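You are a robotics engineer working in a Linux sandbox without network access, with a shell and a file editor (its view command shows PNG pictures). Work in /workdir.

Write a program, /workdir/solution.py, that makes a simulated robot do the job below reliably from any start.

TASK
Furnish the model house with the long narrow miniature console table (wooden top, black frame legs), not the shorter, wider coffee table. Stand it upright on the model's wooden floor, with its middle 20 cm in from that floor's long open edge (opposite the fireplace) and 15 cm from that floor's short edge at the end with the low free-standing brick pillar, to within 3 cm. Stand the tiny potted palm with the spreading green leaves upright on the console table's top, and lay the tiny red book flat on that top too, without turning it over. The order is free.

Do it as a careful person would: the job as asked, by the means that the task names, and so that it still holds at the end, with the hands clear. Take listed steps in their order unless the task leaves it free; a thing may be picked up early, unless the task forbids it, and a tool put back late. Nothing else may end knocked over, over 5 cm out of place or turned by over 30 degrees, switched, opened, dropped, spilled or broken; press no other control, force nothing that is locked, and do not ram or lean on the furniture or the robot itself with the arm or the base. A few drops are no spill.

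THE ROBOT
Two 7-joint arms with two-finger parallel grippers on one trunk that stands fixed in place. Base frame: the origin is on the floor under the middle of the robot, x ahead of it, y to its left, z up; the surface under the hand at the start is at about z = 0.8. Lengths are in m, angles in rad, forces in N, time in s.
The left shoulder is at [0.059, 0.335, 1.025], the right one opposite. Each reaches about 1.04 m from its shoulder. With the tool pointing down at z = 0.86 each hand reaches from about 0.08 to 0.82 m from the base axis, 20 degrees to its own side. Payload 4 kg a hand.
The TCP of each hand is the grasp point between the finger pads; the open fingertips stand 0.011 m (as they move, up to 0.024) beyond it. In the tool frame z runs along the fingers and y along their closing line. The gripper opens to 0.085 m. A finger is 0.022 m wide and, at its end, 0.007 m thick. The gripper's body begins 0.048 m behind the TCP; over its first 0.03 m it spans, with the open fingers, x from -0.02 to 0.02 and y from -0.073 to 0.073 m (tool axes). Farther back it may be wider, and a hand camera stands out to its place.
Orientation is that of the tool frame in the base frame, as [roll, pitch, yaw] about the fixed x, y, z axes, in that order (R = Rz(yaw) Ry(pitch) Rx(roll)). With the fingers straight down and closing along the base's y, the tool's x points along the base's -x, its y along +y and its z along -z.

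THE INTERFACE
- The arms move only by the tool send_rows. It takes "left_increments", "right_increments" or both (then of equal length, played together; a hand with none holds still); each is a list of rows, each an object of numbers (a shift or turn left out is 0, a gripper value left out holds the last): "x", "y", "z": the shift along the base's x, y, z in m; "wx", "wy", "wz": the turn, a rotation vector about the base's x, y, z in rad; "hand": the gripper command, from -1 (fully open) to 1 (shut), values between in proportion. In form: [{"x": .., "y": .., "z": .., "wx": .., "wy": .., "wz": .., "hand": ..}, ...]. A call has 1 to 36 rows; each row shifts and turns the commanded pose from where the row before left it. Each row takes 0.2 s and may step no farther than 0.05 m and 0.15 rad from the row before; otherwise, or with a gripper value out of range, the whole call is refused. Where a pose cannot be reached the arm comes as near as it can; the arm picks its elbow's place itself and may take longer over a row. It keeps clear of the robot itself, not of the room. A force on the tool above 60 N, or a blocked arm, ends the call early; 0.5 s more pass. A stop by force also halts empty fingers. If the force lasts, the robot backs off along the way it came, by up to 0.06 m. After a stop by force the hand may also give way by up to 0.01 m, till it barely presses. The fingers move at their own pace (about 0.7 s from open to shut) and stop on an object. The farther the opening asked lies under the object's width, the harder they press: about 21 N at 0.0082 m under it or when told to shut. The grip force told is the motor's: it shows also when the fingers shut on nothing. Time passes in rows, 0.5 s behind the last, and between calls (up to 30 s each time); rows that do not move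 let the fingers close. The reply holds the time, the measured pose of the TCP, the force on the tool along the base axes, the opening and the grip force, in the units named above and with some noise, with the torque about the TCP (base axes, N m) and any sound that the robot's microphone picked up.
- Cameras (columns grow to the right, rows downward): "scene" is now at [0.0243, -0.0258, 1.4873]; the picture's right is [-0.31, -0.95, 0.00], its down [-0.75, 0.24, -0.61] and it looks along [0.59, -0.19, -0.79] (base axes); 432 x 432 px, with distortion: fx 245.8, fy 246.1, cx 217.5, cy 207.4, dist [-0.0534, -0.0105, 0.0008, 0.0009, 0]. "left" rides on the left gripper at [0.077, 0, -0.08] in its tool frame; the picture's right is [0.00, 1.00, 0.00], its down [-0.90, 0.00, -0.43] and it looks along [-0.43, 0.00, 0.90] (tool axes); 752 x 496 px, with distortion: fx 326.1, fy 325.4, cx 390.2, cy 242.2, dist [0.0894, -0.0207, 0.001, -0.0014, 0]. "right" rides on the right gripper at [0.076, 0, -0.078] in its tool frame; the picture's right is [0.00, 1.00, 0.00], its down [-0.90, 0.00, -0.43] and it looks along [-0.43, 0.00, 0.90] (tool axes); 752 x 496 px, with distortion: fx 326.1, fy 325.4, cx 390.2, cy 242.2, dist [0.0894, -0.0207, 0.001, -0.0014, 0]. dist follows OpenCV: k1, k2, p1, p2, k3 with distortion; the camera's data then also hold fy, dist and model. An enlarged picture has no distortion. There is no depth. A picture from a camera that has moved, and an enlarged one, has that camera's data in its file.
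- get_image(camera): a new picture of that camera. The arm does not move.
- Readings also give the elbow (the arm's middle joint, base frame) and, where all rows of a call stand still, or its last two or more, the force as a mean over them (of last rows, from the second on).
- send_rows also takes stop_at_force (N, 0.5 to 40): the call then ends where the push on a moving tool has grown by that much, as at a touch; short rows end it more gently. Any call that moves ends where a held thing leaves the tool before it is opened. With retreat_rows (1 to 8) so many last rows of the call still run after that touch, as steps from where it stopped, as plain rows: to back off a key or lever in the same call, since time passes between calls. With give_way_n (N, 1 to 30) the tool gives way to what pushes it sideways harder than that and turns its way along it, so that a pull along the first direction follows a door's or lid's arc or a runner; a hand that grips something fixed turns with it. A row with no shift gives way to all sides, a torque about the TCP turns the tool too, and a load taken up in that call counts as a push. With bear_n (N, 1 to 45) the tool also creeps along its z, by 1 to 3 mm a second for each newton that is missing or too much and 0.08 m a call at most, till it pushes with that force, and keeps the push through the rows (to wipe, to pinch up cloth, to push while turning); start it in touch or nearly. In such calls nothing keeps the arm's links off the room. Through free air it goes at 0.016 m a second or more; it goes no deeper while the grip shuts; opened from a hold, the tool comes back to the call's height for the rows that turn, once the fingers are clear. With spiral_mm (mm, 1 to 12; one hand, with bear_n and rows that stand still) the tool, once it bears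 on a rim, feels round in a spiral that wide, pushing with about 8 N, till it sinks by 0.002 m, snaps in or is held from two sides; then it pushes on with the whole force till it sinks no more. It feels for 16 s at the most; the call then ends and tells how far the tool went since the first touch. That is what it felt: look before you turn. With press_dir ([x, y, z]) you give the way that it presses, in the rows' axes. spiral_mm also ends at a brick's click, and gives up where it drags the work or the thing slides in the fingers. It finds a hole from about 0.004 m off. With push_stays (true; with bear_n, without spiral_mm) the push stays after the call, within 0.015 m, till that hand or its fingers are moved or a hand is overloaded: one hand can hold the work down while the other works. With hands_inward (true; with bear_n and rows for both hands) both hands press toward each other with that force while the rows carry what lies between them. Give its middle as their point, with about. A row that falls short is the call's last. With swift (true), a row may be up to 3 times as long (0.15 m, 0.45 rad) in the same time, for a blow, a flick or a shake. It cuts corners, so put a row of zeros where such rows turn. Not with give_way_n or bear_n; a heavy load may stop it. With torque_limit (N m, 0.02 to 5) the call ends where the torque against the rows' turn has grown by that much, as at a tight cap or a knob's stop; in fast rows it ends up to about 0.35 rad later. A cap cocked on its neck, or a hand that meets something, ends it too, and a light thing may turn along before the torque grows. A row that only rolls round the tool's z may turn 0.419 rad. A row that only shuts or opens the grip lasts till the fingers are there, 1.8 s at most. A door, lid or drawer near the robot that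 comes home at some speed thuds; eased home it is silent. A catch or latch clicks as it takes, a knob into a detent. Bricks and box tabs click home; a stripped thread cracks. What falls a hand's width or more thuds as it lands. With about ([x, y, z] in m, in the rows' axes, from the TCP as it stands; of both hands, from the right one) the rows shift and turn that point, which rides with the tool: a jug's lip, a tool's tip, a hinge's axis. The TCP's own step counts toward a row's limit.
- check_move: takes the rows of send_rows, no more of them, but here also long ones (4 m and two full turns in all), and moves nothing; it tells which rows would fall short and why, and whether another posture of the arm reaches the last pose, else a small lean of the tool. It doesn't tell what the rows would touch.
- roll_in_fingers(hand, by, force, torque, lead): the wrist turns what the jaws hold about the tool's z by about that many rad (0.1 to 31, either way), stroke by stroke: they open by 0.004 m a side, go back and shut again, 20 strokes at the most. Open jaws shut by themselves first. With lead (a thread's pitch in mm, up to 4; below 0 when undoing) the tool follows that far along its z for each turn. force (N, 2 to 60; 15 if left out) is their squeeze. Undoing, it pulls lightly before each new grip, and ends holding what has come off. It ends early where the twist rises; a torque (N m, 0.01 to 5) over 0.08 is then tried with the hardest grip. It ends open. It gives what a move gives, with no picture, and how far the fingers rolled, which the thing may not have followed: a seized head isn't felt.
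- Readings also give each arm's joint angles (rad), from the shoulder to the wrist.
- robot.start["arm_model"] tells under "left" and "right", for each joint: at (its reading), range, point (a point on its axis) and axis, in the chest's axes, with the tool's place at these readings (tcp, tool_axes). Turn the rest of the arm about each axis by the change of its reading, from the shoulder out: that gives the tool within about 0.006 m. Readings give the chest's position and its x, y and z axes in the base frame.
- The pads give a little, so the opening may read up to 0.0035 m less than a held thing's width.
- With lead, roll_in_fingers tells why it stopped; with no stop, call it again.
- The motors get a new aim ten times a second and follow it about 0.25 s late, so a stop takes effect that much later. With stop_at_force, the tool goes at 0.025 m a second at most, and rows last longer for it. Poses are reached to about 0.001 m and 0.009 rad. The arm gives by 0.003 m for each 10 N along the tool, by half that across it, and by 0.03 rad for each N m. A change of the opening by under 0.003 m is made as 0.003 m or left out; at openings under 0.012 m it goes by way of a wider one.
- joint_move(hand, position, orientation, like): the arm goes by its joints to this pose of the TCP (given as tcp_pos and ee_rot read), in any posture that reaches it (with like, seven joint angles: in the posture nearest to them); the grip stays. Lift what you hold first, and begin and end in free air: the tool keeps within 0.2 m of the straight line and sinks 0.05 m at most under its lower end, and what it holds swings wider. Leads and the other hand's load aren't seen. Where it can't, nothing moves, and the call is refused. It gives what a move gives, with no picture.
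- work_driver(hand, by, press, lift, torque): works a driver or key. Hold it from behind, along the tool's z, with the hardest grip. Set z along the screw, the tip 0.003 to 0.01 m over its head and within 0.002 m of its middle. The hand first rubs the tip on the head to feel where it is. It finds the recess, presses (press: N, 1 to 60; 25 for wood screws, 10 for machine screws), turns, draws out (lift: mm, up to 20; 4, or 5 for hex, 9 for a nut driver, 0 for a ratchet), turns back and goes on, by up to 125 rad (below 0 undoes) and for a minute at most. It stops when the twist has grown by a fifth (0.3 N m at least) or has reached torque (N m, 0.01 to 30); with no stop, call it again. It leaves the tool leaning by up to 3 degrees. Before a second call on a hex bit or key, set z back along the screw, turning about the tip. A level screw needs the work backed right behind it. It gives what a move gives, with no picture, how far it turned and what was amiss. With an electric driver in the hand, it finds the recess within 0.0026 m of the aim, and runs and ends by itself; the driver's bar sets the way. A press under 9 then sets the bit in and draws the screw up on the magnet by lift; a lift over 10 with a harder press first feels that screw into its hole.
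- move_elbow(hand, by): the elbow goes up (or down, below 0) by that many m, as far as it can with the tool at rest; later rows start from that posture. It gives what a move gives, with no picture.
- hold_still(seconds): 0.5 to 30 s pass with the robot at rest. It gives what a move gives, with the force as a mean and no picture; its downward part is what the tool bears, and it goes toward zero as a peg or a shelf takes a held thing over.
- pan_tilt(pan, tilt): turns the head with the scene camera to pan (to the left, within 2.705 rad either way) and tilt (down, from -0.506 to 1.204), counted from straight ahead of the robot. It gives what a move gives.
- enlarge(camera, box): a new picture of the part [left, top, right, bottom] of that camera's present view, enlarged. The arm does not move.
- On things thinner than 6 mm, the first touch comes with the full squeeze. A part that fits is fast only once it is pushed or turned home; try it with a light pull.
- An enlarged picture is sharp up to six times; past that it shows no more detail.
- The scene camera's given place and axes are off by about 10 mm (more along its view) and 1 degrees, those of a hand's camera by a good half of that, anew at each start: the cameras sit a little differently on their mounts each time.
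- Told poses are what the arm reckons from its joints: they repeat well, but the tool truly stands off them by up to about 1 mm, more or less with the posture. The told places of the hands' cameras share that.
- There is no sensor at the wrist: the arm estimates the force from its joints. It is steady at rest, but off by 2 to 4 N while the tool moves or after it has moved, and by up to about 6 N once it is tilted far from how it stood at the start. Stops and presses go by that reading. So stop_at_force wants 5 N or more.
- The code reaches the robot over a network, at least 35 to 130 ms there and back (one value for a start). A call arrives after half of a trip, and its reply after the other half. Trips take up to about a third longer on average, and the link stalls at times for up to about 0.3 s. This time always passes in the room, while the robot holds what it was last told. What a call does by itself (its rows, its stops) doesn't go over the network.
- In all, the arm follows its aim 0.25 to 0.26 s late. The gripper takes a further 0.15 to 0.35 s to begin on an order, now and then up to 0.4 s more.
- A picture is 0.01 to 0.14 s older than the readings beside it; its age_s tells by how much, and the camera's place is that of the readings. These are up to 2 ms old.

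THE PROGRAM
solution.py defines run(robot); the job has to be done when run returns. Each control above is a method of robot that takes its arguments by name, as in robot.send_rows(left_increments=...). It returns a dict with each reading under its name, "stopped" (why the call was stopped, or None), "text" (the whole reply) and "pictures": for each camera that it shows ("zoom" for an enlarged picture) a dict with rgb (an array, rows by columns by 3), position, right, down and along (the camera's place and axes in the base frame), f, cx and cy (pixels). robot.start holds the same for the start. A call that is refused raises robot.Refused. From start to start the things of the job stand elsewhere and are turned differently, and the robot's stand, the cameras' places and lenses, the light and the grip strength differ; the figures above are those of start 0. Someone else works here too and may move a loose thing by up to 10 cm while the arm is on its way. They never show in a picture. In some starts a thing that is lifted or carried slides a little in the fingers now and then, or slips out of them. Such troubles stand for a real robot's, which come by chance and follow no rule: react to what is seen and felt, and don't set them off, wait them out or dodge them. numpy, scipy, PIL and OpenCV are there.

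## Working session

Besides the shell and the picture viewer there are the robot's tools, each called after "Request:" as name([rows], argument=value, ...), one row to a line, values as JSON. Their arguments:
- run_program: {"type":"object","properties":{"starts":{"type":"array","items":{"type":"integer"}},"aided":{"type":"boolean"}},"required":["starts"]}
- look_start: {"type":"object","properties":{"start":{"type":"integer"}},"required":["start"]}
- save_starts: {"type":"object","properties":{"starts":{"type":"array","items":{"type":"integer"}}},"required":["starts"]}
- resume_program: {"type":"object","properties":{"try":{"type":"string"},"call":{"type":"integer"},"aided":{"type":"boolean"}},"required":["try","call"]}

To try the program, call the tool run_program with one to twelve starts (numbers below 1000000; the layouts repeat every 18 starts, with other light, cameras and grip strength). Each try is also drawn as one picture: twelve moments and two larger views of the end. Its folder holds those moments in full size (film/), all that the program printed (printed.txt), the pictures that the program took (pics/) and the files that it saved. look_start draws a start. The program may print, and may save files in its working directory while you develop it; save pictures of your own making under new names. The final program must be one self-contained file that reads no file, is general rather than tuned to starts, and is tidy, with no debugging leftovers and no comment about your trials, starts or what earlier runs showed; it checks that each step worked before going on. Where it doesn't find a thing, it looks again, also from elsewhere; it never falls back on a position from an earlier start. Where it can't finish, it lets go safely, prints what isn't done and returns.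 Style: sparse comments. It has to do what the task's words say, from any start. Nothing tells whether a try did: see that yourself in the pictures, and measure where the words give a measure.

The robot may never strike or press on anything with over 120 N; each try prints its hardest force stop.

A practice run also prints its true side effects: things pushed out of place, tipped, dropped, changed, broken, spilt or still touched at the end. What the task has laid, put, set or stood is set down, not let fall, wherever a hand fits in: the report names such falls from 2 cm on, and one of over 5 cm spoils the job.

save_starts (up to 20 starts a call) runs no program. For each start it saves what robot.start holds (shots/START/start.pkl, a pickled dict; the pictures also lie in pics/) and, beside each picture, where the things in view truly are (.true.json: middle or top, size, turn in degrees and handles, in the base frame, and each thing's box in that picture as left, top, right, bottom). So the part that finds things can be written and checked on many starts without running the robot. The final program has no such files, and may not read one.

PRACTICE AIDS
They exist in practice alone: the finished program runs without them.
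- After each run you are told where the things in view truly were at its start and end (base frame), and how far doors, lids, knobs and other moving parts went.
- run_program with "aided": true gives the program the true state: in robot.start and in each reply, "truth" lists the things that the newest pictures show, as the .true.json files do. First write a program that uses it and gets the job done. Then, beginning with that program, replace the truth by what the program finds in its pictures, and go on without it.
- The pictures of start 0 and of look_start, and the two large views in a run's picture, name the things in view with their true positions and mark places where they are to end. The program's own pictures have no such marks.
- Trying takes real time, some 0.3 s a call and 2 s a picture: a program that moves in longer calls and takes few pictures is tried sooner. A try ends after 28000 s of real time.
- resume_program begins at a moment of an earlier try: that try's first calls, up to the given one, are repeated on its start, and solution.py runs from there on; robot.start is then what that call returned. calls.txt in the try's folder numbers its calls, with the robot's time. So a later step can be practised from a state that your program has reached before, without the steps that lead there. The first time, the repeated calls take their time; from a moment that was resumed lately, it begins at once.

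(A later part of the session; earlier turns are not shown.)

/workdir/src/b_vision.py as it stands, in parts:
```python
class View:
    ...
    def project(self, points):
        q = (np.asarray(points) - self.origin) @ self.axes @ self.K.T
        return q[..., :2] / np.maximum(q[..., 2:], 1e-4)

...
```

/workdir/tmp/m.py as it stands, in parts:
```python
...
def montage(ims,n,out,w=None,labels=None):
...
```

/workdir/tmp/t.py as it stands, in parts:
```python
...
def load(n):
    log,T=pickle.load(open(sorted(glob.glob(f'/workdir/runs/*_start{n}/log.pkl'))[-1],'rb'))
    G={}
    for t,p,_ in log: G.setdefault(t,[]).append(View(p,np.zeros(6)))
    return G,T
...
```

```bash
cd /workdir && cat src/e_arm.py src/f_job.py
```

```text
class Arm:
    """The left arm with its gripper and camera."""

    def __init__(self, robot):
        self.robot, self.reading = robot, robot.start
        self.lens = robot.start["pictures"]["left"]
        self.mount, self.asked = np.zeros(6), FULL_OPENING

    @property
    def tcp(self):
        return np.array(self.reading["left_tcp_pos"])

    @property
    def axes(self):
        return Rotation.from_euler("xyz", self.reading["left_ee_rot"]).as_matrix()

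    @property
    def angles(self):
        return tool_angles(self.axes, self.tcp)

    @property
    def width(self):
        return self.reading["left_width"]

    def send(self, side, poses, **options):
        """Plays the poses, one a row, and lets the arm settle. Tells why it stopped early, if it did."""
        here = self.reading[side + "_tcp_pos"], Rotation.from_euler("xyz", self.reading[side + "_ee_rot"]).as_matrix()
        rows = [dict(zip(("x", "y", "z", "wx", "wy", "wz"),
                         np.r_[b[0] - a[0], Rotation.from_matrix(b[1] @ a[1].T).as_rotvec()].tolist()))
                for a, b in zip([here] + poses, poses + poses[-1:])]
        rows.append({"x": 0.0})
        for first in range(0, len(rows), 36):
            self.reading = self.robot.send_rows(**{side + "_increments": rows[first:first + 36]}, **options)
            if self.reading["stopped"]:
                return self.reading["stopped"]
        return None

    def play(self, waypoints, step, **options):
        poses, last = [], np.r_[self.tcp, self.angles]
        for position, angles in waypoints:
            goal = np.r_[position, angles]
            count = max(np.linalg.norm(goal[:3] - last[:3]) / step, np.abs(goal[3:] - last[3:]).sum() / 0.13, 1)
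            poses += [(p[:3], tool_axes(p[3:])) for p in np.linspace(last, goal, int(np.ceil(count)) + 1)[1:]]
            last = goal
        return self.send("left", poses, **options)

    def follow(self, waypoints, step=0.04, **options):
        stopped = self.play(waypoints, step, **options)
        if stopped or np.linalg.norm(self.tcp - waypoints[-1][0]) > 0.006:
            raise Setback(f"the hand did not get there: {stopped or 'out of reach'}")

    def touch_down(self, expected, beyond):
        """Creeps down to a little beyond the expected height; true if something held the hand up."""
        bottom = np.r_[self.tcp[:2], expected - beyond], self.angles
        for _ in range(4):
            before = self.tcp[2]
            if not self.play([bottom], 0.001, stop_at_force=5):
                return False
            if self.tcp[2] < expected + 0.0025 or self.tcp[2] > before - 0.001:
                break
        return True

    def holding(self):
        return self.reading["left_gripper_force"] > 6 and self.width > self.asked + 0.0008

    def set_opening(self, opening):
        command = float(np.clip(1 - 2 * opening / FULL_OPENING, -1, 1))
        self.reading = self.robot.send_rows(left_increments=[{"hand": command}])
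        self.asked = opening

    def look(self, target=None, span=None, over_fingers=True):
        """Enlarges a span around the target, or else all that the open fingers leave free."""
        f, cx, cy = (self.lens[k] for k in ("f", "cx", "cy"))
        rows, columns = self.lens["rgb"].shape[:2]
        lowest = cy + 0.18 * f if over_fingers else rows
        u, v, half = cx, 0, lowest / 2 * columns / rows
        if target is not None:
            x, y, z = (target - self.tcp) @ self.axes - CAMERA
            depth = 0.903 * z - 0.43 * x
            u, v = cx + f * y / depth, cy - f * (0.903 * x + 0.43 * z) / depth
            half = min(half, f * span / 2 / depth)
        tall = half * rows / columns
        u, v = np.clip(u, half, columns - half), np.clip(v, tall, lowest - tall)
        reply = self.robot.enlarge(camera="left", box=[round(k) for k in (u - half, v - tall, u + half, v + tall)])
        return View(reply["pictures"]["zoom"], self.mount)

    def get_ready(self):
        """Folds the right arm up out of the way and gives the left one a posture with room in every joint."""
        shoulder = SHOULDER * [1, -1, 1]
        position = np.array(self.reading["right_tcp_pos"])
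        bearing = np.arctan2(*(position - shoulder)[1::-1])
        start = Rotation.from_euler("xyz", self.reading["right_ee_rot"]).as_matrix()
        poses, last = [], np.r_[position, bearing, 0]

        def axes(turn, pitch):
            return Rotation.from_euler("ZY", [turn, -pitch]).as_matrix() @ yawed(-bearing) @ start

        for turn, pitch, wrist in ((bearing, 0.9, [0.3, 0, 0.5]), (-0.3, 1.2, [0.18, 0, 0.55])):
            goal = np.r_[shoulder + yawed(turn) @ wrist + WRIST_TO_TCP * axes(turn, pitch)[:, 2], turn, pitch]
            poses += [(p[:3], axes(*p[3:])) for p in np.linspace(last, goal, 19)[1:]]
            last = goal
        self.send("right", poses)
        self.reading = self.robot.joint_move(
            hand="left", position=[0.5, 0.15, 1.08], like=[0.3, 0.45, 0, 1.45, 0, 1.25, 0],
            orientation=Rotation.from_matrix(tool_axes([0, 0.25, 0])).as_euler("xyz").tolist())


class Job:
    def __init__(self, robot):
        self.arm = Arm(robot)
        self.bench, self.tint, self.floor = BENCH_GUESS, None, None
        self.cloud = np.empty((0, 3))
        self.last_seen = {}
        self.table = self.load = None
        self.undone = [TABLE, BOOK, PALM]

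    def ground_at(self, points):
        return np.where((self.floor.inset(points) > 0).all(-1), self.floor.corner[2], self.bench)

    def column(self, tcp, angles):
        """Waypoints straight up to the travel height, drawn in toward the shoulder where reach runs out."""
        heights = np.arange(self.bench + TRAVEL_HEIGHT, tcp[2] + 0.01, -0.035)[::-1]
        return [within_reach(np.r_[tcp[:2], z], angles) for z in heights]

    def rise(self):
        waypoints = self.column(self.arm.tcp, self.arm.angles)
        if waypoints:
            self.arm.follow(waypoints)
        if self.arm.width < FULL_OPENING - 0.005:
            self.arm.set_opening(FULL_OPENING)

    def views_from(self, stations, target=None, span=None):
        self.rise()
        views = []
        for x, y, heading, tilt in stations:
            angles = np.array([heading, tilt, 0])
            self.arm.follow([within_reach([x, y, self.bench + CAMERA_HEIGHT] - tool_axes(angles) @ CAMERA, angles)])
            views.append(self.arm.look(target, span))
        return views

    def take_in(self, scan):
        """Puts a scan into the map and names the things of the job that it shows."""
        high = scan.points[:, 2] > self.bench + 0.03
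        fresh = np.vstack([scan.points[~high]] + clusters(scan.points[high], 0.008))
        old = self.cloud
        confirmed = spatial.cKDTree(fresh).query(old, distance_upper_bound=0.012)[0] < 1
        self.cloud = np.vstack([old[~scan.covers(old) | (confirmed & (old[:, 2] > self.bench + 0.075))], fresh])
        things = find_table(scan, (self.bench, self.floor.corner[2])), find_book(scan), find_palm(scan, self.bench)
        things = {thing.name: thing for thing in things if thing}
        self.last_seen.update({name: thing.foot for name, thing in things.items()})
        return things

    def survey(self):
        """Looks over the bench and the house; the first time, this also calibrates the camera."""
        views = self.views_from(SURVEY)
        if self.floor:
            return self.take_in(Scan(views, self.bench, self.tint))
        self.arm.mount, features = calibrate(views)
        self.tint = np.median([view.chroma()[::8, ::8] for view in views[:6]], (0, 1, 2))
        self.bench = np.percentile(features[:, 2], 15)
        scan = Scan(views, self.bench, self.tint)
        levels = scan.points[abs(scan.points[:, 2] - self.bench) < 0.005, 2]
        self.bench = max(np.arange(levels.min(), levels.max(), 0.0002), key=lambda z: (abs(levels - z) < 0.0008).sum())
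        self.floor = find_floor(scan, self.bench)
        if not self.floor:
            raise Setback("the floor's corner by the low pillar was not seen")
        return self.take_in(scan)

    def scan(self, point, span=0.32, twist=0.0):
        distance, bearing = np.linalg.norm((point - SHOULDER)[:2]), azimuth(point)
        tilt = 0.2 + 1.8 * max(distance - 0.69, 0)
        heading = bearing + (1.4 if distance < 0.47 or point[1] > 0.28 else 0)
        offsets = np.array([[-0.04, -0.045, 0], [0.04, -0.045, 0], [0.04, 0.045, 0], [-0.04, 0.045, 0]]) @ yawed(twist).T
        places = point + (offsets - [CAMERA_HEIGHT * np.tan(tilt - 0.17), 0, 0]) @ yawed(heading).T
        views = self.views_from([(x, y, heading, tilt) for x, y, _ in places], point + 0.015 * UP, span)
        return self.take_in(Scan(views, self.bench, self.tint))

    def searches(self, name):
        """Ever wider looks for a thing, yielding what each one shows."""
        middle = self.last_seen.get(name, np.array([0.55, 0.1, self.bench]))
        yield self.scan(middle, 0.5, 0.6)
        yield self.survey()
        places = [np.array([x, y, self.bench]) for x in (0.38, 0.55, 0.72) for y in np.arange(-0.25, 0.36, 0.2)]
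        for place in sorted(places, key=lambda p: np.linalg.norm(p - middle)):
            from_long, from_short = self.floor.inset(place)
            clear_of_walls = from_short < 0 or (from_long < 0.24 and from_short < 0.22)
            if clear_of_walls and np.linalg.norm((place - SHOULDER)[:2]) < 0.8:
                yield self.scan(place, 0.5)

    def locate(self, name):
        """A fresh, centred look at the thing and at what stands round it."""
        searches = self.searches(name)
        for _ in range(4):
            point = self.last_seen.get(name)
            thing = None if point is None else self.scan(point).get(name)
            if thing and np.linalg.norm((thing.foot - point)[:2]) < 0.03:
                return thing
            if not thing and not any(name in things for things in searches):
                break
        raise Setback(f"the {name} was not found")

    def squeeze(self, width):
        """Shuts the fingers just enough for a firm hold."""
        arm = self.arm
        for opening in np.arange(width - 0.0035, max(width - 0.011, min(width - 0.004, 0.012)), -0.0032):
            arm.set_opening(opening)
            if arm.width > opening + 0.0018 and arm.holding():
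                break
        return arm.holding()

    def around(self, thing):
        """The map without the thing."""
        return self.cloud[~thing.contains(self.cloud, {TABLE: 0.008, BOOK: 0.003, PALM: 0.004}[thing.name])]

    def pick(self, thing, grasp):
        arm, name = self.arm, thing.name
        tcp, angles = grasp.pose(thing.foot[2])
        hover = within_reach(tcp + 0.045 * UP, angles)
        arm.set_opening(grasp.opening)
        arm.follow(self.column(*hover)[::-1] + [hover], 0.03)
        ahead, left = yawed(grasp.heading).T[:2]
        target = thing.foot + thing.size[2] * UP + 0.035 * ahead * (name == TABLE)
        view = arm.look(target, 0.16 if name == TABLE else 0.07, over_fingers=False)
        offset = offset_in_close_up(view, self.tint, thing, grasp.heading)
        if offset is None:
            raise Setback(f"the {name} is no longer where it was seen")
        tcp, foot = tcp + offset * left, thing.foot + offset * left
        arm.follow([(tcp + z * UP, angles) for z in (0.03, 0 if name == TABLE else 0.004)], 0.006, stop_at_force=8)
        if name != TABLE:
            if arm.touch_down(tcp[2] - grasp.lowest, 0.0035):
                found = (arm.tcp[2] + grasp.lowest - tcp[2]) * UP
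                tcp, foot = tcp + found, foot + found
            arm.follow([(tcp, angles)])
        self.load = Load(name, thing.size, (foot - arm.tcp) @ arm.axes, arm.axes.T @ yawed(thing.yaw), grasp.opening)
        if not self.squeeze(grasp.width):
            if name == BOOK and foot[2] < self.ground_at(foot) + 0.01:
                self.slide_clear(thing)
            raise Setback(f"the fingers missed the {name}")
        self.cloud = self.around(thing)
        if name == TABLE:
            self.cloud = self.cloud[~thing.contains(self.cloud - 0.025 * UP, 0.003)]

    def slide_clear(self, book):
        """The fingertips have ridden up on the book: draws it toward barer ground."""
        arm = self.arm
        edges = spatial.cKDTree(self.cloud[~book.contains(self.cloud, 0.006), :2])
        points = obstacles_near(self.cloud[~book.contains(self.cloud, 0.003)], book.foot + 0.003 * UP)
        shifts = [0.016 * yawed(angle)[:, 0] for angle in np.arange(16) * np.pi / 8]
        shifts = [s for s in shifts if room(points, book.foot, arm.tcp + s, arm.axes, arm.width)[0] > 1]
        shift = max(shifts, key=lambda s: edges.query((book.foot + s)[:2], 8)[0][-1], default=np.zeros(3))
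        arm.follow([(arm.tcp + shift, arm.angles), (arm.tcp + shift + 0.012 * UP, arm.angles)], 0.004)

    def carry(self, foot, yaw):
        """Brings the load to just over its place."""
        arm, load = self.arm, self.load
        end = load.tool_pose(foot, yaw)
        for _ in range(4):
            way = plan_carry(load, (arm.tcp, arm.angles), end, self.cloud, self.ground_at)
            stopped = arm.play(way + [(end[0] + 0.008 * UP, end[1])], 0.018)
            foot = arm.tcp + arm.axes @ load.foot
            self.last_seen[load.name] = np.r_[foot[:2], self.ground_at(foot)]
            if not arm.holding():
                raise Setback(f"the {load.name} slipped out")
            if not stopped and np.linalg.norm(arm.tcp - end[0]) < 0.012:
                return end[0]
        raise Setback(f"the {load.name} could not be brought to its place")

    def set_down(self, options):
        tcp = self.carry(*plan_placing(self.load, options, self.cloud))
        if not self.arm.touch_down(tcp[2], 0.008):
            raise Setback(f"nothing bears the {self.load.name}")
        self.let_go()

    def let_go(self):
        arm, load, self.load = self.arm, self.load, None
        arm.set_opening(load.opening)
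        arm.follow([(arm.tcp + 0.027 * UP, arm.angles)], 0.006)

    def places_for(self, name):
        """Where the thing may go, as foot, yaw and price."""
        if name == TABLE:
            goal = self.floor.spot(FROM_LONG_EDGE, FROM_SHORT_EDGE)
            return [(goal, self.floor.yaw + k * np.pi / 2, 4 * (k % 2)) for k in range(4)]
        along = yawed(self.table.yaw)[:, 0]
        along = along * np.sign(along @ (self.table.foot - SHOULDER))
        best = -0.034 if name == BOOK else 0.005
        # The palm's yaw is free, so the fingers get to close across the top.
        closing = self.load.frame[1]
        yaw = self.table.yaw + (np.arctan2(closing[0], closing[1]) if name == PALM else 0)
        return [(self.table.foot + shift * along + SIZE[TABLE][2] * UP, yaw + k * np.pi / 2,
                 60 * abs(shift - best) + 2 * (k % 2)) for shift in np.arange(-0.045, 0.046, 0.005) for k in range(4)]

    def clearing(self):
        """Places on the open floor before the table, each with a yaw that points out of the house."""
        return [(self.floor.spot(0.18 + along, 0.055 + inward), self.floor.yaw + 1.2 + turn,
                 40 * np.hypot(along, inward) + 2 * abs(turn))
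                for along in np.arange(-3, 4) * 0.02 for inward in (-0.02, 0, 0.02) for turn in np.arange(-2, 3) * 0.25]

    def stand_up(self, thing):
        """Stands a fallen thing up if it lies in the clearing, and else lays it there."""
        others, clearing = self.around(thing), self.clearing()
        in_place = any(np.linalg.norm(foot - thing.foot) < 0.018 and abs(wrap(yaw - thing.yaw)) < 0.2
                       for foot, yaw, _ in clearing)
        grasp = in_place and plan_grasp(thing, [leaning_grasp(thing)], others)
        if grasp:
            self.pick(thing, grasp)
            self.load = self.load.stood_up()
            self.set_down([(foot, yaw + np.pi, price) for foot, yaw, price in clearing])
            return
        self.take(thing)
        points, options = obstacles_near(others, clearing[len(clearing) // 2][0]), []
        for foot, yaw, price in clearing:
            pose = leaning_grasp(replace(thing, foot=foot, yaw=yaw)).pose(foot[2])
            options.append((foot, yaw, price - rate(points, foot, pose, 0.04)[1]))
        self.set_down(options)

    def take(self, thing):
        grasp = plan_grasp(thing, grasps_from_above(thing), self.around(thing))
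        if not grasp:
            raise Setback(f"no room to take the {thing.name}")
        self.pick(thing, grasp)

    def inspect(self):
        """Looks at the table's place and notes what is left to do."""
        goal = self.floor.spot(FROM_LONG_EDGE, FROM_SHORT_EDGE)
        things = self.scan(goal, 0.3)
        self.table = table = things.get(TABLE)
        self.undone = []
        if not table or np.linalg.norm(table.foot - goal) > 0.018:
            self.undone.append(TABLE)
        for name in (BOOK, PALM):
            thing = things.get(name)
            if not table or not thing or thing.fallen or (
                    abs(table.local(thing.foot) - SIZE[TABLE][2] * UP) > [0.054, 0.008, 0.003]).any():
                self.undone.append(name)

    def recover(self):
        """Sets down whatever is still held, on the nearest free ground, and draws the hand up."""
        arm = self.arm
        if self.load and arm.holding():
            foot = arm.tcp + arm.axes @ self.load.foot
            yaw = np.arctan2(*(arm.axes @ self.load.frame)[1::-1, 0])
            spots = [foot + [x, y, 0] for x, y in itertools.product(np.arange(-0.08, 0.09, 0.02), repeat=2)]
            self.set_down([(np.r_[s[:2], self.ground_at(s)], yaw, 50 * np.linalg.norm(s - foot)) for s in spots])
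        elif self.load:
            self.let_go()
        self.rise()

    def work(self):
        self.arm.get_ready()
        for _ in range(16):
            try:
                self.recover()
                if not self.floor:
                    self.survey()
                self.inspect()
                if not self.undone:
                    return
                thing = self.locate(self.undone[0])
                if thing.fallen:
                    self.stand_up(thing)
                else:
                    self.take(thing)
                    self.set_down(self.places_for(thing.name))
            except Setback as setback:
                print(setback)


def run(robot):
    job = Job(robot)
    job.work()
    print("Not done: " + ", ".join(job.undone) if job.undone else "Done.")
```

```bash
cd /workdir && cat src/z_dev.py build.sh tmp/d.sh tmp/m.py tmp/t.py; ls tmp | head -80
```

```text
# ---- development harness ----
import pickle, time, traceback
_run = run
import sys, types
sys.modules['t'] = _m = types.ModuleType('t')
for _k, _c in list(globals().items()):
    if isinstance(_c, type) and _c.__module__ == __name__: _c.__module__ = 't'; setattr(_m, _k, _c)
def run(robot):
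    out = open('dev.txt', 'w'); truth = {}; keep = []; n = [0]
    KEY = {TABLE: 'miniature console table', PALM: 'miniature potted palm', BOOK: 'miniature book'}
    def log(*a):
        print('#%d' % n[0], *[np.round(x, 4).tolist() if isinstance(x, np.ndarray) else x for x in a], file=out, flush=True)
    def note(x):
        for t in x.get('truth') or []:
            if t['name'] == 'miniature book' and any(abs(t['centre'][0] - a - dx) < .003 and abs(t['centre'][1] - b - dy) < .003 for a, b in ((.664, .137), (.67, .164)) for dx in (0, -.05) for dy in (0, .05, .1)): continue
            truth[t['name']] = t
    def tr(name):
        t = truth.get(KEY[name]); return t and (t['centre'], t['yaw'], t['tilt'])
    class W:
        start = robot.start; Refused = robot.Refused
        def __getattr__(s, k):
            def f(**kw):
                x = getattr(robot, k)(**kw); n[0] += 1; note(x)
                if n[0] > 480: raise SystemError('too long')
                if x.get('stopped'): log('   stop:', x['stopped'][:75], x.get('left_tcp_pos'), x.get('left_width'), x.get('left_gripper_force'))
                return x
            return f
    note(robot.start)
    if 'left' not in robot.start.get('pictures', {}): robot.start['pictures'] = robot.get_image(camera='left')['pictures']
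    if robot.start['t'] > 20: Arm.get_ready = lambda s: None
    def hook(cls, name, after):
        old = getattr(cls, name) if cls else globals()[name]
        def new(*a, **k):
            t = time.time()
            try: r = old(*a, **k)
            except Setback as e:
                if name in ('pick', 'set_down', 'locate', 'inspect', 'survey'): log('SETBACK in', name, e)
                raise
            after(r, *a); return r
        setattr(cls, name, new) if cls else globals().__setitem__(name, new)
    def took(r, job, scan):
        log('scan', len(scan.views), DEBUG.pop('table', ''), *[(k[-5:] + '!' * t.fallen, t.foot.round(4).tolist(), round(np.degrees(t.yaw)), tr(k) or '') for k, t in r.items()])
        pickle.dump((scan, dict(truth), job.bench, job.floor, job.arm.mount), open('scan%03d.pkl' % n[0], 'wb'))
    hook(Job, 'take_in', took)
    hook(Job, 'survey', lambda r, j: log('survey', round(j.bench, 4), j.floor.spot(.2, .15), DEBUG['floor'][:2], j.arm.mount * 1e3))
    hook(Job, 'inspect', lambda r, j: log('undone', j.undone))
    hook(None, 'plan_grasp', lambda g, t, o, c: log('grasp', t.name, *(g and (*g.pose(t.foot[2]), round(g.width, 4), round(g.opening, 4), DEBUG['grasp']) or ())))
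    hook(None, 'offset_in_close_up', lambda r, *a: log('offset', r, DEBUG.pop('offset', '')))
    def held(tag):
        def f(r, j, *a):
            name = j.load.name; v = j.arm.look(j.arm.tcp + j.arm.axes[:, 2] * .014, .12 if name == TABLE else .05, False) if 'truth' in robot.start else None
            log(tag, name, j.arm.tcp, j.arm.angles, j.arm.width, j.arm.reading['left_gripper_force'], tr(name))
            keep.append((tag, name, v, j.arm.tcp, j.arm.axes, tr(name))); pickle.dump(keep, open('held.pkl', 'wb'))
        return f
    hook(Job, 'pick', held('picked')); hook(Job, 'carry', held('carried'))
    def way(r, load, *a):
        p = np.array([w[0] + tool_axes(w[1]) @ load.foot for w in r]); log('way', len(p), 'len %.2f' % np.linalg.norm(np.diff(p, axis=0), axis=1).sum(), 'z', ((p[::3, 2] - .8) * 1e3).round().astype(int))
        pickle.dump((load, a[0], a[1], a[2], p), open('way%03d.pkl' % n[0], 'wb'))
    hook(None, 'plan_carry', way)
    hook(None, 'plan_placing', lambda r, *a: log('place', r[0], round(r[1], 2)))
    hook(Arm, 'touch_down', lambda r, arm, e, b: log('touch', r, 'off %.1f' % ((arm.tcp[2] - e) * 1e3)))
    try: _run(W())
    except Exception: log(traceback.format_exc()); print('CRASH', traceback.format_exc()[-300:])
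cd /workdir; cat src/[a-f]_*.py > solution.py; [ "$1" = final ] || cat src/z_dev.py >> solution.py; python3 -c "import ast;ast.parse(open('solution.py').read())"
#!/bin/sh
# usage: d.sh rundir [first line] [count]
grep -v -e undone -e 'stop: .*force on the tool changed' /workdir/runs/$1/dev.txt | sed -e 's/np.float..//g' -e 's/potted //;s/console //;s/red //' | tail -n +${2:-1} | head -${3:-60} | cut -c1-${4:-220}
import sys,cv2,numpy as np
def montage(ims,n,out,w=None,labels=None):
    ims=[cv2.imread(i) if isinstance(i,str) else i.copy() for i in ims]
    if w: ims=[cv2.resize(i,(w,int(i.shape[0]*w/i.shape[1])),interpolation=cv2.INTER_AREA) for i in ims]
    H=max(i.shape[0] for i in ims);W=max(i.shape[1] for i in ims)
    m=np.zeros((H*((len(ims)+n-1)//n),W*n,3),np.uint8)
    for k,i in enumerate(ims):
        if i.ndim==2: i=cv2.cvtColor(i,cv2.COLOR_GRAY2BGR)
        if labels: cv2.putText(i,str(labels[k]),(4,16),0,.5,(0,0,0),3);cv2.putText(i,str(labels[k]),(4,16),0,.5,(0,255,255),1)
        m[k//n*H:k//n*H+i.shape[0],k%n*W:k%n*W+i.shape[1]]=i
    cv2.imwrite(out,m)
if __name__=='__main__':
    montage(sys.argv[4:],int(sys.argv[2]),sys.argv[1],int(sys.argv[3]) or None,[a.split('/')[-1][:-4] for a in sys.argv[4:]])
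import sys,pickle,glob,time
sys.path.insert(0,'/workdir/tmp')
from m import montage
import scipy.sparse.csgraph
for f in sorted(glob.glob('/workdir/src/[a-f]_*.py')): exec(compile(open(f).read(),f,'exec'))
def load(n):
    log,T=pickle.load(open(sorted(glob.glob(f'/workdir/runs/*_start{n}/log.pkl'))[-1],'rb'))
    G={}
    for t,p,_ in log: G.setdefault(t,[]).append(View(p,np.zeros(6)))
    return G,T
def draw(P,bench=.8,x=(.25,.85),y=(-.3,.5),s=1000,top=.1):
    im=np.zeros((int((x[1]-x[0])*s),int((y[1]-y[0])*s),3),np.uint8)
    P=P[np.argsort(P[:,2])]
    r=((x[1]-P[:,0])*s).astype(int);c=((y[1]-P[:,1])*s).astype(int);k=(r>=0)&(c>=0)&(r<im.shape[0]-1)&(c<im.shape[1]-1)
    v=np.sqrt(np.clip((P[k,2]-bench)/top,0,1))
    col=cv2.applyColorMap((v*255).astype(np.uint8)[:,None],cv2.COLORMAP_JET)[:,0]
    col[P[k,2]<bench+.0025]=(70,70,70)
    im[r[k],c[k]]=col
    return im
M.pkl
a.py
b.py
base.py
base2.py
c.py
d.py
d.sh
e.py
hand_0.png
hand_1.png
hand_2.png
l_a.png
l_b.png
m.py
mk.py
mounts.pkl
scene_a.png
scene_b.png
src_v1
t.py
v.png
v2.png
vis.py
```

```bash
cd /workdir && ls runs | tail -30; for r in 018_start108 018_start110; do echo == $r; sh tmp/d.sh $r 1 22 260; ls runs/$r | head -40 | tr '\n' ' '; done; echo; sh tmp/d.sh 012_start100 1 40 260
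```

```text
008_start45
009_start20
010_start46
010_start48
010_start50
010_start52
010_start53
010_start54
011_start100
011_start101
012_start100
012_start101
013_start100
014_start101
015_start101
016_start101
016_start102
016_start103
016_start104
016_start105
016_start106
017_start106
018_start107
018_start108
018_start109
018_start110
018_start111
018_start112
018_start113
018_start114
== 018_start108
#41 scan 19 [0.97] ('table', [0.6105, -0.0009, 0.7991], 2, ([0.61, 0.0, 0.818], 92.0, 0)) (' book', [0.4616, 0.1516, 0.7981], 40, ([0.461, 0.152, 0.802], -50.0, 0)) (' palm', [0.5491, 0.1127, 0.7989], 143, ([0.549, 0.114, 0.811], -29.0, 0))
#41 survey 0.7994 [0.5015, -0.1983, 0.8114] (2.93, 0) [0.5602, -2.2307, -13.561, 4.3754, 4.1833, -3.2143]
#49 scan 4 [0.39, 0.61]
#57 scan 4 [0.96] ('table', [0.6101, -0.001, 0.799], 2, ([0.61, 0.0, 0.818], 92.0, 0))
#57 grasp table [0.6101, -0.001, 0.844] [0.0389, -0.0, 0.0] 0.023 0.033 (13.6, 14.0)
#60 offset None ((0.0185), (0.012420222), (0.008041096))
#60 SETBACK in pick the table is no longer where it was seen
#70 scan 4 [0.4, 0.6]
#78 scan 4 [0.54]
#86 scan 4 [0.51] (' palm', [0.5449, 0.1159, 0.7976], 86, ([0.549, 0.114, 0.811], -29.0, 0))
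#124 scan 19 [0.61] (' book', [0.4616, 0.1515, 0.7984], 41, ([0.461, 0.152, 0.802], -50.0, 0)) (' palm', [0.5491, 0.113, 0.7994], 138, ([0.549, 0.114, 0.811], -29.0, 0))
#124 survey 0.7994 [0.5015, -0.1983, 0.8114] (2.93, 0) [0.5602, -2.2307, -13.561, 4.3754, 4.1833, -3.2143]
#132 scan 4 [0.49] (' palm', [0.5499, 0.1143, 0.7987], 146, ([0.549, 0.114, 0.811], -29.0, 0))
#140 scan 4 
#148 scan 4 [0.5] (' book', [0.4616, 0.1515, 0.7984], 40, ([0.461, 0.152, 0.802], -50.0, 0)) (' palm', [0.5497, 0.1137, 0.7987], 120, ([0.549, 0.114, 0.811], -29.0, 0))
#156 scan 4 [0.37]
#164 scan 4 [0.47, 0.76] ('table', [0.5103, -0.2841, 0.8133], 3, ([0.604, 0.066, 0.821], 97.0, 49))
#172 scan 4 [0.47, 0.6]
#180 scan 4 [0.5] (' book', [0.4614, 0.1513, 0.7984], 41, ([0.461, 0.152, 0.802], -50.0, 0)) (' palm', [0.5496, 0.1133, 0.7998], 129, ([0.549, 0.114, 0.811], -29.0, 0))
#188 scan 4 [0.36]
#196 scan 4 
#204 scan 4 [0.37]
calls.txt dev.txt film film.png pics printed.txt scan041.pkl scan049.pkl scan057.pkl scan070.pkl scan078.pkl scan086.pkl scan124.pkl scan132.pkl scan140.pkl scan148.pkl scan156.pkl scan164.pkl scan172.pkl scan180.pkl scan188.pkl scan196.pkl scan204.pkl scan212.pkl scan220.pkl scan228.pkl scan266.pkl scan274.pkl scan282.pkl scan290.pkl scan298.pkl scan306.pkl scan314.pkl scan322.pkl scan330.pkl scan338.pkl scan346.pkl scan354.pkl scan362.pkl scan370.pkl == 018_start110
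#41 scan 19 [0.99, 0.37] ('table', [0.5572, 0.0822, 0.799], 2, ([0.557, 0.082, 0.818], 92.0, 0)) (' book', [0.4729, 0.1621, 0.7994], 52, ([0.473, 0.162, 0.802], -39.0, 0)) (' palm', [0.516, 0.2912, 0.7994], 40, ([0.517, 0.291, 0.811], 74.0, 0))
#41 survey 0.8005 [0.4509, -0.0971, 0.8125] (2.87, 0) [-2.7811, 3.1462, -3.8789, -2.0993, 0.3574, -0.3229]
#49 scan 4 [0.17, 0.5]
#57 scan 4 [0.99] ('table', [0.557, 0.0822, 0.7995], 2, ([0.557, 0.082, 0.818], 92.0, 0)) (' book', [0.473, 0.1618, 0.8003], 52, ([0.473, 0.162, 0.802], -39.0, 0))
#57 grasp table [0.557, 0.0822, 0.8445] [0.0359, -0.0, 0.0] 0.023 0.033 (6.9, 12.5)
#60 offset None ((-0.0185), (0.0019698662), (0.0046373135))
#60 SETBACK in pick the table is no longer where it was seen
#70 scan 4 [0.19, 0.51]
#78 scan 4 [0.37] (' book', [0.4729, 0.1617, 0.8002], 52, ([0.473, 0.162, 0.802], -39.0, 0))
#86 scan 4 [0.38] (' book', [0.473, 0.1616, 0.7997], 51, ([0.473, 0.162, 0.802], -39.0, 0))
#124 scan 19 [0.5, 0.43] (' book', [0.4729, 0.162, 0.7992], 52, ([0.473, 0.162, 0.802], -39.0, 0)) (' palm', [0.5167, 0.2915, 0.7995], 40, ([0.517, 0.291, 0.811], 74.0, 0))
#124 survey 0.8005 [0.4509, -0.0971, 0.8125] (2.87, 0) [-2.7811, 3.1462, -3.8789, -2.0993, 0.3574, -0.3229]
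#132 scan 4 [0.37] (' book', [0.473, 0.1618, 0.7988], 51, ([0.473, 0.162, 0.802], -39.0, 0))
#140 scan 4 [0.64]
#148 scan 4 
#156 scan 4 [0.44] (' book', [0.4728, 0.162, 0.7993], 51, ([0.473, 0.162, 0.802], -39.0, 0))
#164 scan 4 [0.21]
#172 scan 4 [0.37] (' palm', [0.518, 0.289, 0.8], 40, ([0.517, 0.291, 0.811], 74.0, 0))
#180 scan 4  (' palm', [0.5157, 0.2888, 0.7999], 37, ([0.517, 0.291, 0.811], 74.0, 0))
#188 scan 4 [0.32] (' palm', [0.5176, 0.2899, 0.8001], 43, ([0.517, 0.291, 0.811], 74.0, 0))
#196 scan 4 [0.16, 0.52]
#204 scan 4 [0.37] (' book', [0.473, 0.1617, 0.8], 52, ([0.473, 0.162, 0.802], -39.0, 0))
calls.txt dev.txt film film.png pics printed.txt scan041.pkl scan049.pkl scan057.pkl scan070.pkl scan078.pkl scan086.pkl scan124.pkl scan132.pkl scan140.pkl scan148.pkl scan156.pkl scan164.pkl scan172.pkl scan180.pkl scan188.pkl scan196.pkl scan204.pkl scan212.pkl scan250.pkl scan258.pkl scan266.pkl scan274.pkl scan282.pkl scan290.pkl scan298.pkl scan306.pkl scan314.pkl scan322.pkl scan330.pkl scan338.pkl scan376.pkl scan384.pkl scan392.pkl scan400.pkl 
#41 scan 19 [0.85] ('table', [0.5814, 0.0651, 0.7992], 2, ([0.581, 0.063, 0.818], 92.0, 0)) (' book', [0.5881, 0.2533, 0.7991], 19, ([0.588, 0.253, 0.802], -72.0, 0)) (' palm', [0.6418, 0.247, 0.7994], 43, ([0.641, 0.248, 0.811], 46.0, 0))
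#41 survey 0.8001 [0.5008, -0.1466, 0.8121] (2.84, 0) [2.7158, -1.043, 8.1517, -9.5, -8.2481, 5.4549]
#49 scan 4 [0.43]
#57 scan 4 [0.93] ('table', [0.5807, 0.0634, 0.799], 2, ([0.581, 0.063, 0.818], 92.0, 0))
#57 grasp table [0.5807, 0.0634, 0.844] [0.0359, -0.0, 0.0] 0.023 0.034 (4.3, 11.2, (0.0))
#60 offset 0.0 ((0.0), (0.48753268), (0.97991896))
#63 picked table [0.5806, 0.063, 0.8447] [0.037, -0.005, 0.0016] 0.0236 20.9 ([0.581, 0.063, 0.819], 92.0, 0)
#63 place [0.5008, -0.1466, 0.8121] 4.71
#63 way 24 len 0.27 z [15, 27, 28, 28, 27, 26, 27, 26]
#66 carried table [0.5009, -0.1465, 0.8657] [-1.565, -0.002, 0.0036] 0.0236 20.8 ([0.501, -0.147, 0.84], 0.0, 0)
#67 touch True off -1.1
#79 scan 4 [0.2, 0.88] ('table', [0.5009, -0.147, 0.8118], 90, ([0.501, -0.147, 0.831], 0.0, 0))
#87 scan 4 [0.29] (' book', [0.588, 0.2534, 0.7987], 19, ([0.588, 0.253, 0.802], -72.0, 0)) (' palm', [0.6407, 0.2483, 0.7995], 23, ([0.641, 0.248, 0.811], 46.0, 0))
#87 grasp book [0.588, 0.2534, 0.8227] [0.3235, -0.0, 0.0] 0.012 0.023 (5.7, 11.9, (0.0))
#90 offset -0.00012095376943005647 
#92 touch True off 1.2
#95 picked book [0.5878, 0.2536, 0.8242] [0.319, -0.0, 0.0004] 0.0116 18.0 ([0.588, 0.254, 0.802], -72.0, 0)
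#95 place [0.501, -0.132, 0.8488] 1.57
#95 way 46 len 0.60 z [9, 15, 15, 12, 8, 8, 8, 8, 21, 21, 21, 21, 21, 21, 58, 58]
#97    stop: stopped in row 8 (left hand): the held thing left the tool; the commanded p [0.5526, -0.1442, 0.8533] 0.008 0.1
#109 scan 4 [0.2, 0.85] ('table', [0.5008, -0.1468, 0.8112], 90, ([0.501, -0.147, 0.831], 0.0, 0)) (' book', [0.5568, -0.132, 0.8112], 18, ([0.557, -0.132, 0.814], -72.0, 0))
#117 scan 4 [0.24, 0.75] ('table', [0.5009, -0.1476, 0.8116], 91, ([0.501, -0.147, 0.831], 0.0, 0)) (' book', [0.5569, -0.1321, 0.8106], 18, ([0.557, -0.132, 0.814], -72.0, 0))
#117 grasp book [0.5569, -0.1321, 0.8346] [0.3222, -0.0, 0.0] 0.012 0.023 (12.5, 13.9, (0.0))
#120 offset None 
#120 SETBACK in pick the book is no longer where it was seen
#130 scan 4 [0.46, 0.44]
#138 scan 4 [0.46, 0.51]
#146 scan 4 [0.56, 0.63] ('table', [0.4696, -0.2376, 0.8122], 3, ([0.542, -0.144, 0.824], -175.0, 90))
#154 scan 4 [0.56, 0.57]
#192 scan 19 [0.48] (' book', [0.7415, -0.1485, 0.7979], 153, ([0.741, -0.149, 0.802], 63.0, 0)) (' palm', [0.6416, 0.2472, 0.7996], 40, ([0.641, 0.248, 0.811], 46.0, 0))
#192 survey 0.8001 [0.5008, -0.1466, 0.8121] (2.84, 0) [2.7158, -1.043, 8.1517, -9.5, -8.2481, 5.4549]
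#200 scan 4 [0.32]
#208 scan 4 [0.31] (' book', [0.7405, -0.1478, 0.8001], 152, ([0.741, -0.149, 0.802], 63.0, 0))
#216 scan 4 [0.47] (' palm', [0.6407, 0.248, 0.7997], 29, ([0.641, 0.248, 0.811], 46.0, 0))
#224 scan 4 [0.54]
#232 scan 4  (' palm', [0.6409, 0.248, 0.7984], 37, ([0.641, 0.248, 0.811], 46.0, 0))
#240 scan 4 [0.36] (' palm', [0.6417, 0.2467, 0.7991], 40, ([0.641, 0.248, 0.811], 46.0, 0))
#248 scan 4 [0.38]
#257 scan 4 [0.47, 0.45]
#265 scan 4 [0.57, 0.57]
```

```bash
cd /workdir/tmp && cat > v.py <<'EOF'
from t import *
ims=[]
for f in ['018_start108/scan078.pkl','018_start110/scan078.pkl','012_start100/scan130.pkl']:
    scan,truth,bench,floor,mount=pickle.load(open('../runs/'+f,'rb'))
    t=truth['miniature console table'];print(t)
    c=np.array(t['centre'])
    for v in scan.views[:4:2]+scan.views[1:2]:
        u=v.project(c).astype(int);h=190
        im=cv2.copyMakeBorder(v.rgb[...,::-1],h,h,h,h,0)[u[1]:u[1]+2*h,u[0]:u[0]+2*h]
        ims.append(im);print(v.size)
montage(ims,3,'v.png',480)
EOF
python3 v.py
```

```text
{'name': 'miniature console table', 'centre': [0.604, 0.066, 0.821], 'size': [0.024, 0.124, 0.037], 'yaw': 97.0, 'tilt': 49, 'foot_top_z': [0.8, 0.842]}
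(752, 497)
(752, 497)
(752, 497)
{'name': 'miniature console table', 'centre': [0.555, 0.15, 0.818], 'size': [0.024, 0.124, 0.037], 'yaw': -80.0, 'tilt': 180, 'foot_top_z': [0.8, 0.837]}
(752, 497)
(752, 497)
(752, 497)
{'name': 'miniature console table', 'centre': [0.542, -0.144, 0.824], 'size': [0.024, 0.124, 0.037], 'yaw': -175.0, 'tilt': 90, 'foot_top_z': [0.812, 0.836]}
(752, 497)
(752, 497)
(752, 497)
```

View /workdir/tmp/v.png

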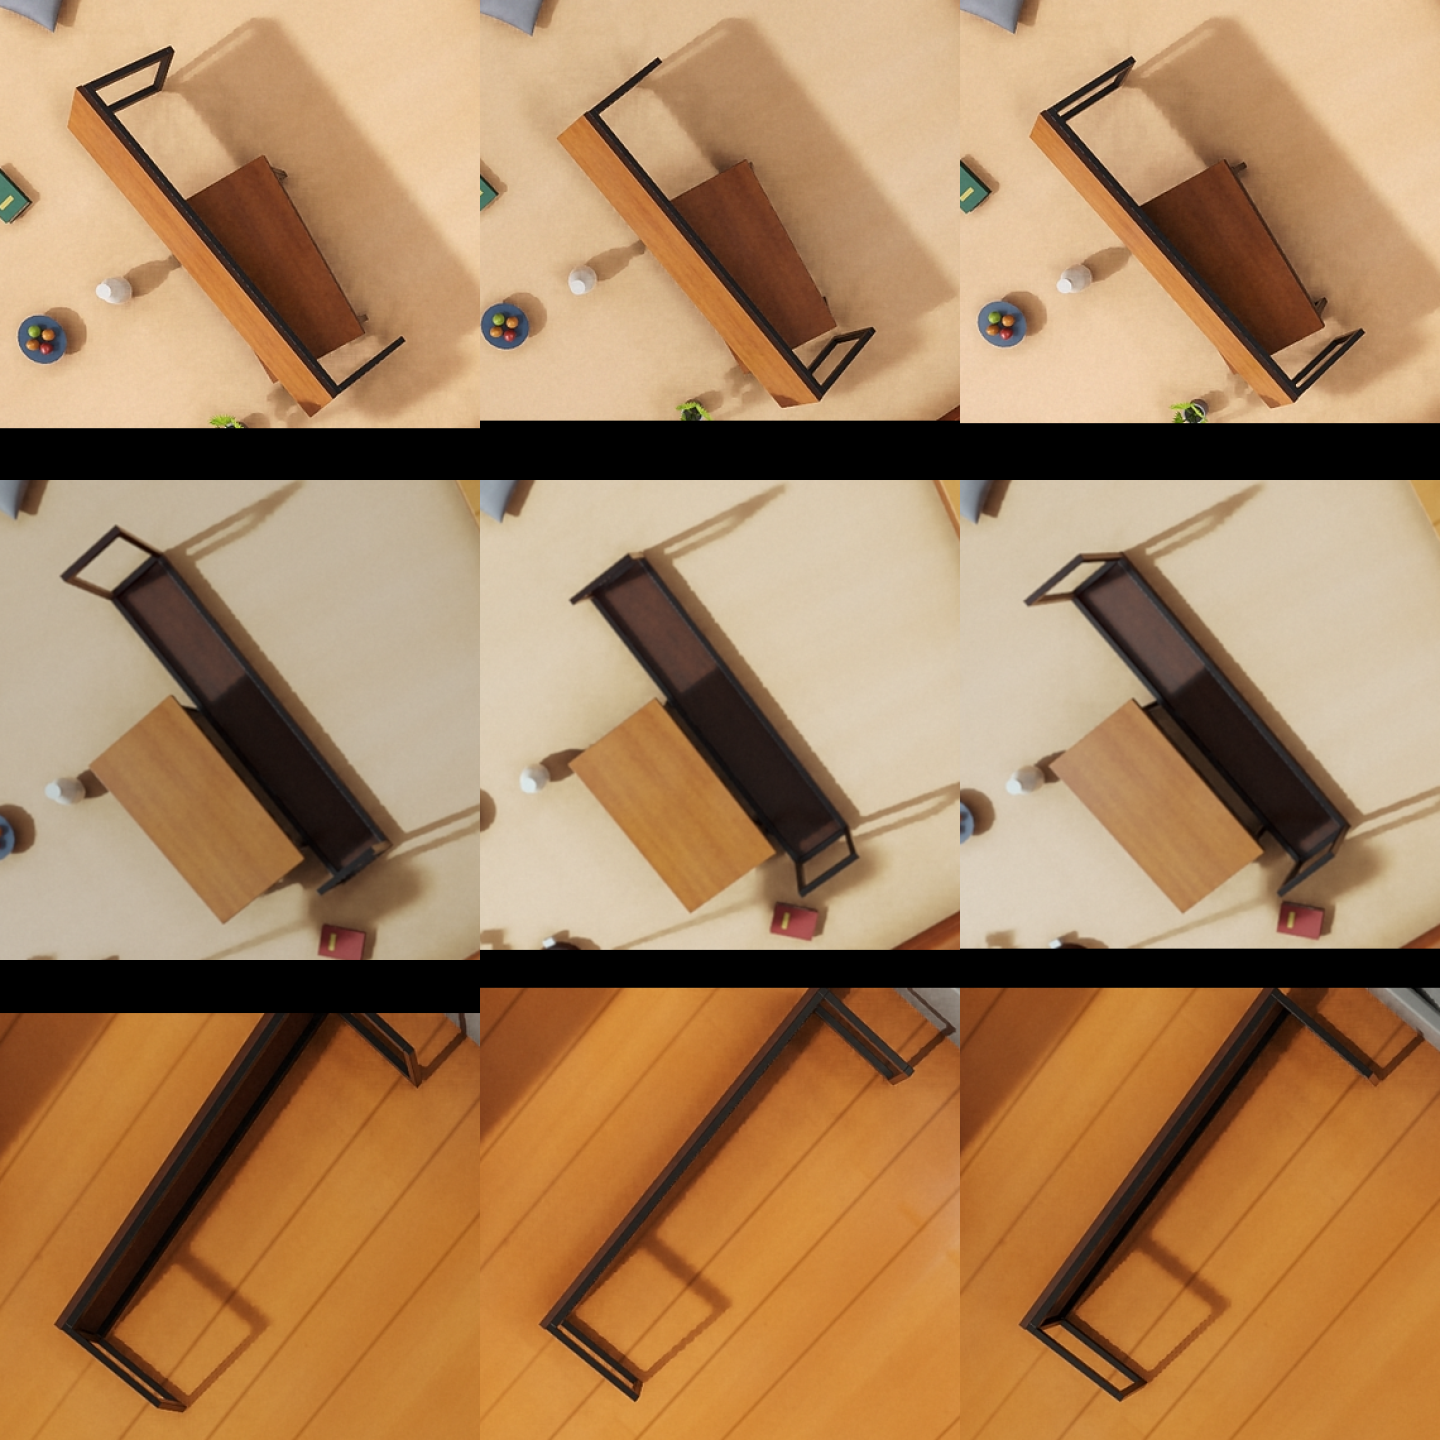

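```bash
cd /workdir && sh tmp/d.sh 018_start113 6 34 200; echo; sh tmp/d.sh 018_start109 1 60 170 | grep -n -e grasp -e SETBACK -e book | cut -c1-200 | head -20; ls runs/*/scan*.pkl | wc -l; du -sh runs; df -h . | tail -1
```

```text
#60 offset None ((-0.0185), (0.032610178), (0.0059797824))
#60 SETBACK in pick the table is no longer where it was seen
#70 scan 4 [0.31]
#78 scan 4 [0.73] ('table', [0.5434, 0.1501, 0.7989], 1, ([0.535, 0.15, 0.818], 90.0, 0))
#86 scan 4 [0.81] ('table', [0.5352, 0.1498, 0.7996], 0, ([0.535, 0.15, 0.818], 90.0, 0)) (' palm', [0.5045, 0.3006, 0.8], 129, ([0.504, 0.302, 0.811], 149.0, 0))
#86 grasp table [0.4951, 0.1499, 0.8467] [-0.002, 0.3, 0.0] 0.023 0.033 (4.6, 5.2)
#89 offset -0.0014999999999999979 ((-0.0014999999999999979), (0.10506091), (0.492204))
#92 picked table [0.4954, 0.1488, 0.8473] [0.002, 0.305, -0.0016] 0.0241 18.7 ([0.535, 0.15, 0.819], 90.0, 0)
#92 place [0.4502, -0.0984, 0.8117] 0.0
#92 way 31 len 0.43 z [17, 18, 18, 28, 45, 91, 91, 28, 27, 27, 27]
#94 way 4 len 0.00 z [27, 27]
#95 way 4 len 0.00 z [28, 28]
#96 way 4 len 0.00 z [28, 28]
#98 carried table [0.4106, -0.0989, 0.8546] [0.004, 0.307, -0.0036] 0.0237 17.0 ([0.453, -0.098, 0.831], 90.0, 0)
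#99 touch False off -5.9
#99 place [0.4511, -0.0997, 0.8117] -0.0
#99 way 4 len 0.00 z [28, 28]
#101 carried table [0.4105, -0.0966, 0.8585] [-0.001, 0.29, 0.0106] 0.0237 17.1 ([0.452, -0.095, 0.835], 90.0, 1)
#102 touch False off -5.8
#102 place [0.4498, -0.0964, 0.8117] 0.0
#102 way 4 len 0.00 z [28, 28]
#104 carried table [0.4097, -0.0951, 0.8652] [0.003, 0.307, 0.0004] 0.0237 16.6 ([0.452, -0.094, 0.843], 90.0, 1)
#105 touch False off -6.0
#105 place [0.4503, -0.0961, 0.8117] 0.0
#105 way 4 len 0.00 z [27, 27]
#107 carried table [0.4098, -0.0948, 0.8648] [0.003, 0.308, -0.0006] 0.0237 17.1 ([0.452, -0.094, 0.843], 90.0, 0)
#108 touch True off -6.0
#120 scan 4 [0.87] ('table', [0.4508, -0.0955, 0.812], 0, ([0.452, -0.094, 0.831], 90.0, 0))
#128 scan 4  (' book', [0.5932, 0.3034, 0.7988], 135, ([0.593, 0.305, 0.802], 45.0, 0)) (' palm', [0.5047, 0.3007, 0.8009], 129, ([0.504, 0.302, 0.811], 149.0, 0))
#128 grasp book [0.5932, 0.3034, 0.8228] [-0.7848, -0.0, 0.0] 0.012 0.022 (5.9, 11.9)
#131 offset -0.00016749447232301815 
#133 touch True off 1.9
#136 picked book [0.5928, 0.3033, 0.8248] [-0.784, -0.002, -0.0046] 0.0116 18.5 ([0.592, 0.304, 0.802], 45.0, 0)
#136 place [0.4158, -0.0954, 0.849] 3.14

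1:#41 scan 19 [0.97] ('table', [0.6252, 0.0473, 0.8008], 2, ([0.625, 0.047, 0.818], 92.0, 0)) (' book', [0.5291, 0.1616, 0.8007], 69, ([0.529, 0.161, 0.802], -22.0, 0)) (' 
5:#57 grasp table [0.6253, 0.0472, 0.8444] [0.0389, -0.0, 0.0] 0.023 0.033 (10.5, 14.0)
14:#92 grasp table [0.6002, 0.0376, 0.8447] [0.0618, -0.0, 0.0] 0.023 0.033 (12.2, 14.0)
22:#121 scan 4 [0.36] (' book', [0.5292, 0.1615, 0.7996], 70, ([0.529, 0.161, 0.802], -22.0, 0))
23:#121 grasp book
25:#137 scan 4 [0.48] (' book', [0.5293, 0.1616, 0.7999], 70, ([0.529, 0.161, 0.802], -22.0, 0))
26:#137 grasp book
28:#153 scan 4 [0.48] (' book', [0.5292, 0.1614, 0.7997], 70, ([0.529, 0.161, 0.802], -22.0, 0))
29:#153 grasp book [0.53, 0.1636, 0.8247] [-1.925, 0.1, 0.0] 0.012 0.022 (1.8, -8.5)
32:#161 picked book [0.53, 0.1638, 0.8257] [-1.925, 0.101, 0.0016] 0.0115 16.4 ([0.529, 0.161, 0.802], -20.0, 0)
36:#175 scan 4 [0.84] ('table', [0.4999, -0.1466, 0.8129], 1, ([0.5, -0.146, 0.831], 91.0, 0)) (' book', [0.4693, -0.106, 0.8123], 174, ([0.469, -0.106, 0.814], -96.0, 180))
37:#183 scan 4 [0.24, 0.43] (' book', [0.4692, -0.106, 0.8132], 174, ([0.469, -0.106, 0.814], -96.0, 180))
38:#183 grasp book [0.4686, -0.112, 0.8372] [-1.6753, -0.0, 0.0] 0.016 0.022 (4.3, 3.0)
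41:#191 picked book [0.4688, -0.1122, 0.837] [-1.677, 0.002, 0.0016] 0.016 16.7 ([0.469, -0.106, 0.814], -96.0, 180)
44:#193 carried book [0.4651, -0.1534, 0.8817] [-1.547, 0.002, -0.0016] 0.016 21.2 ([0.465, -0.147, 0.859], -89.0, 180)
46:#206 scan 4 [0.92] ('table', [0.4999, -0.1458, 0.8132], 1, ([0.5, -0.146, 0.831], 91.0, 0)) (' book', [0.4654, -0.1475, 0.8494], 1, ([0.465, -0.148, 0.851], -89.0, 180))
48:#214 grasp palm [0.6513, 0.0944, 0.8278] [-0.1118, -0.0, 0.0] 0.0161 0.0261 (13.8, 12.7)
56:#237 scan 4 [0.81] ('table', [0.5001, -0.146, 0.8132], 1, ([0.5, -0.146, 0.831], 91.0, 0)) (' book', [0.4655, -0.1477, 0.8498], 1, ([0.465, -0.148, 0.851], -89.0, 180)) (
433
5.6G	runs
/dev/vda        252G  7.8G   74G  10% /
```

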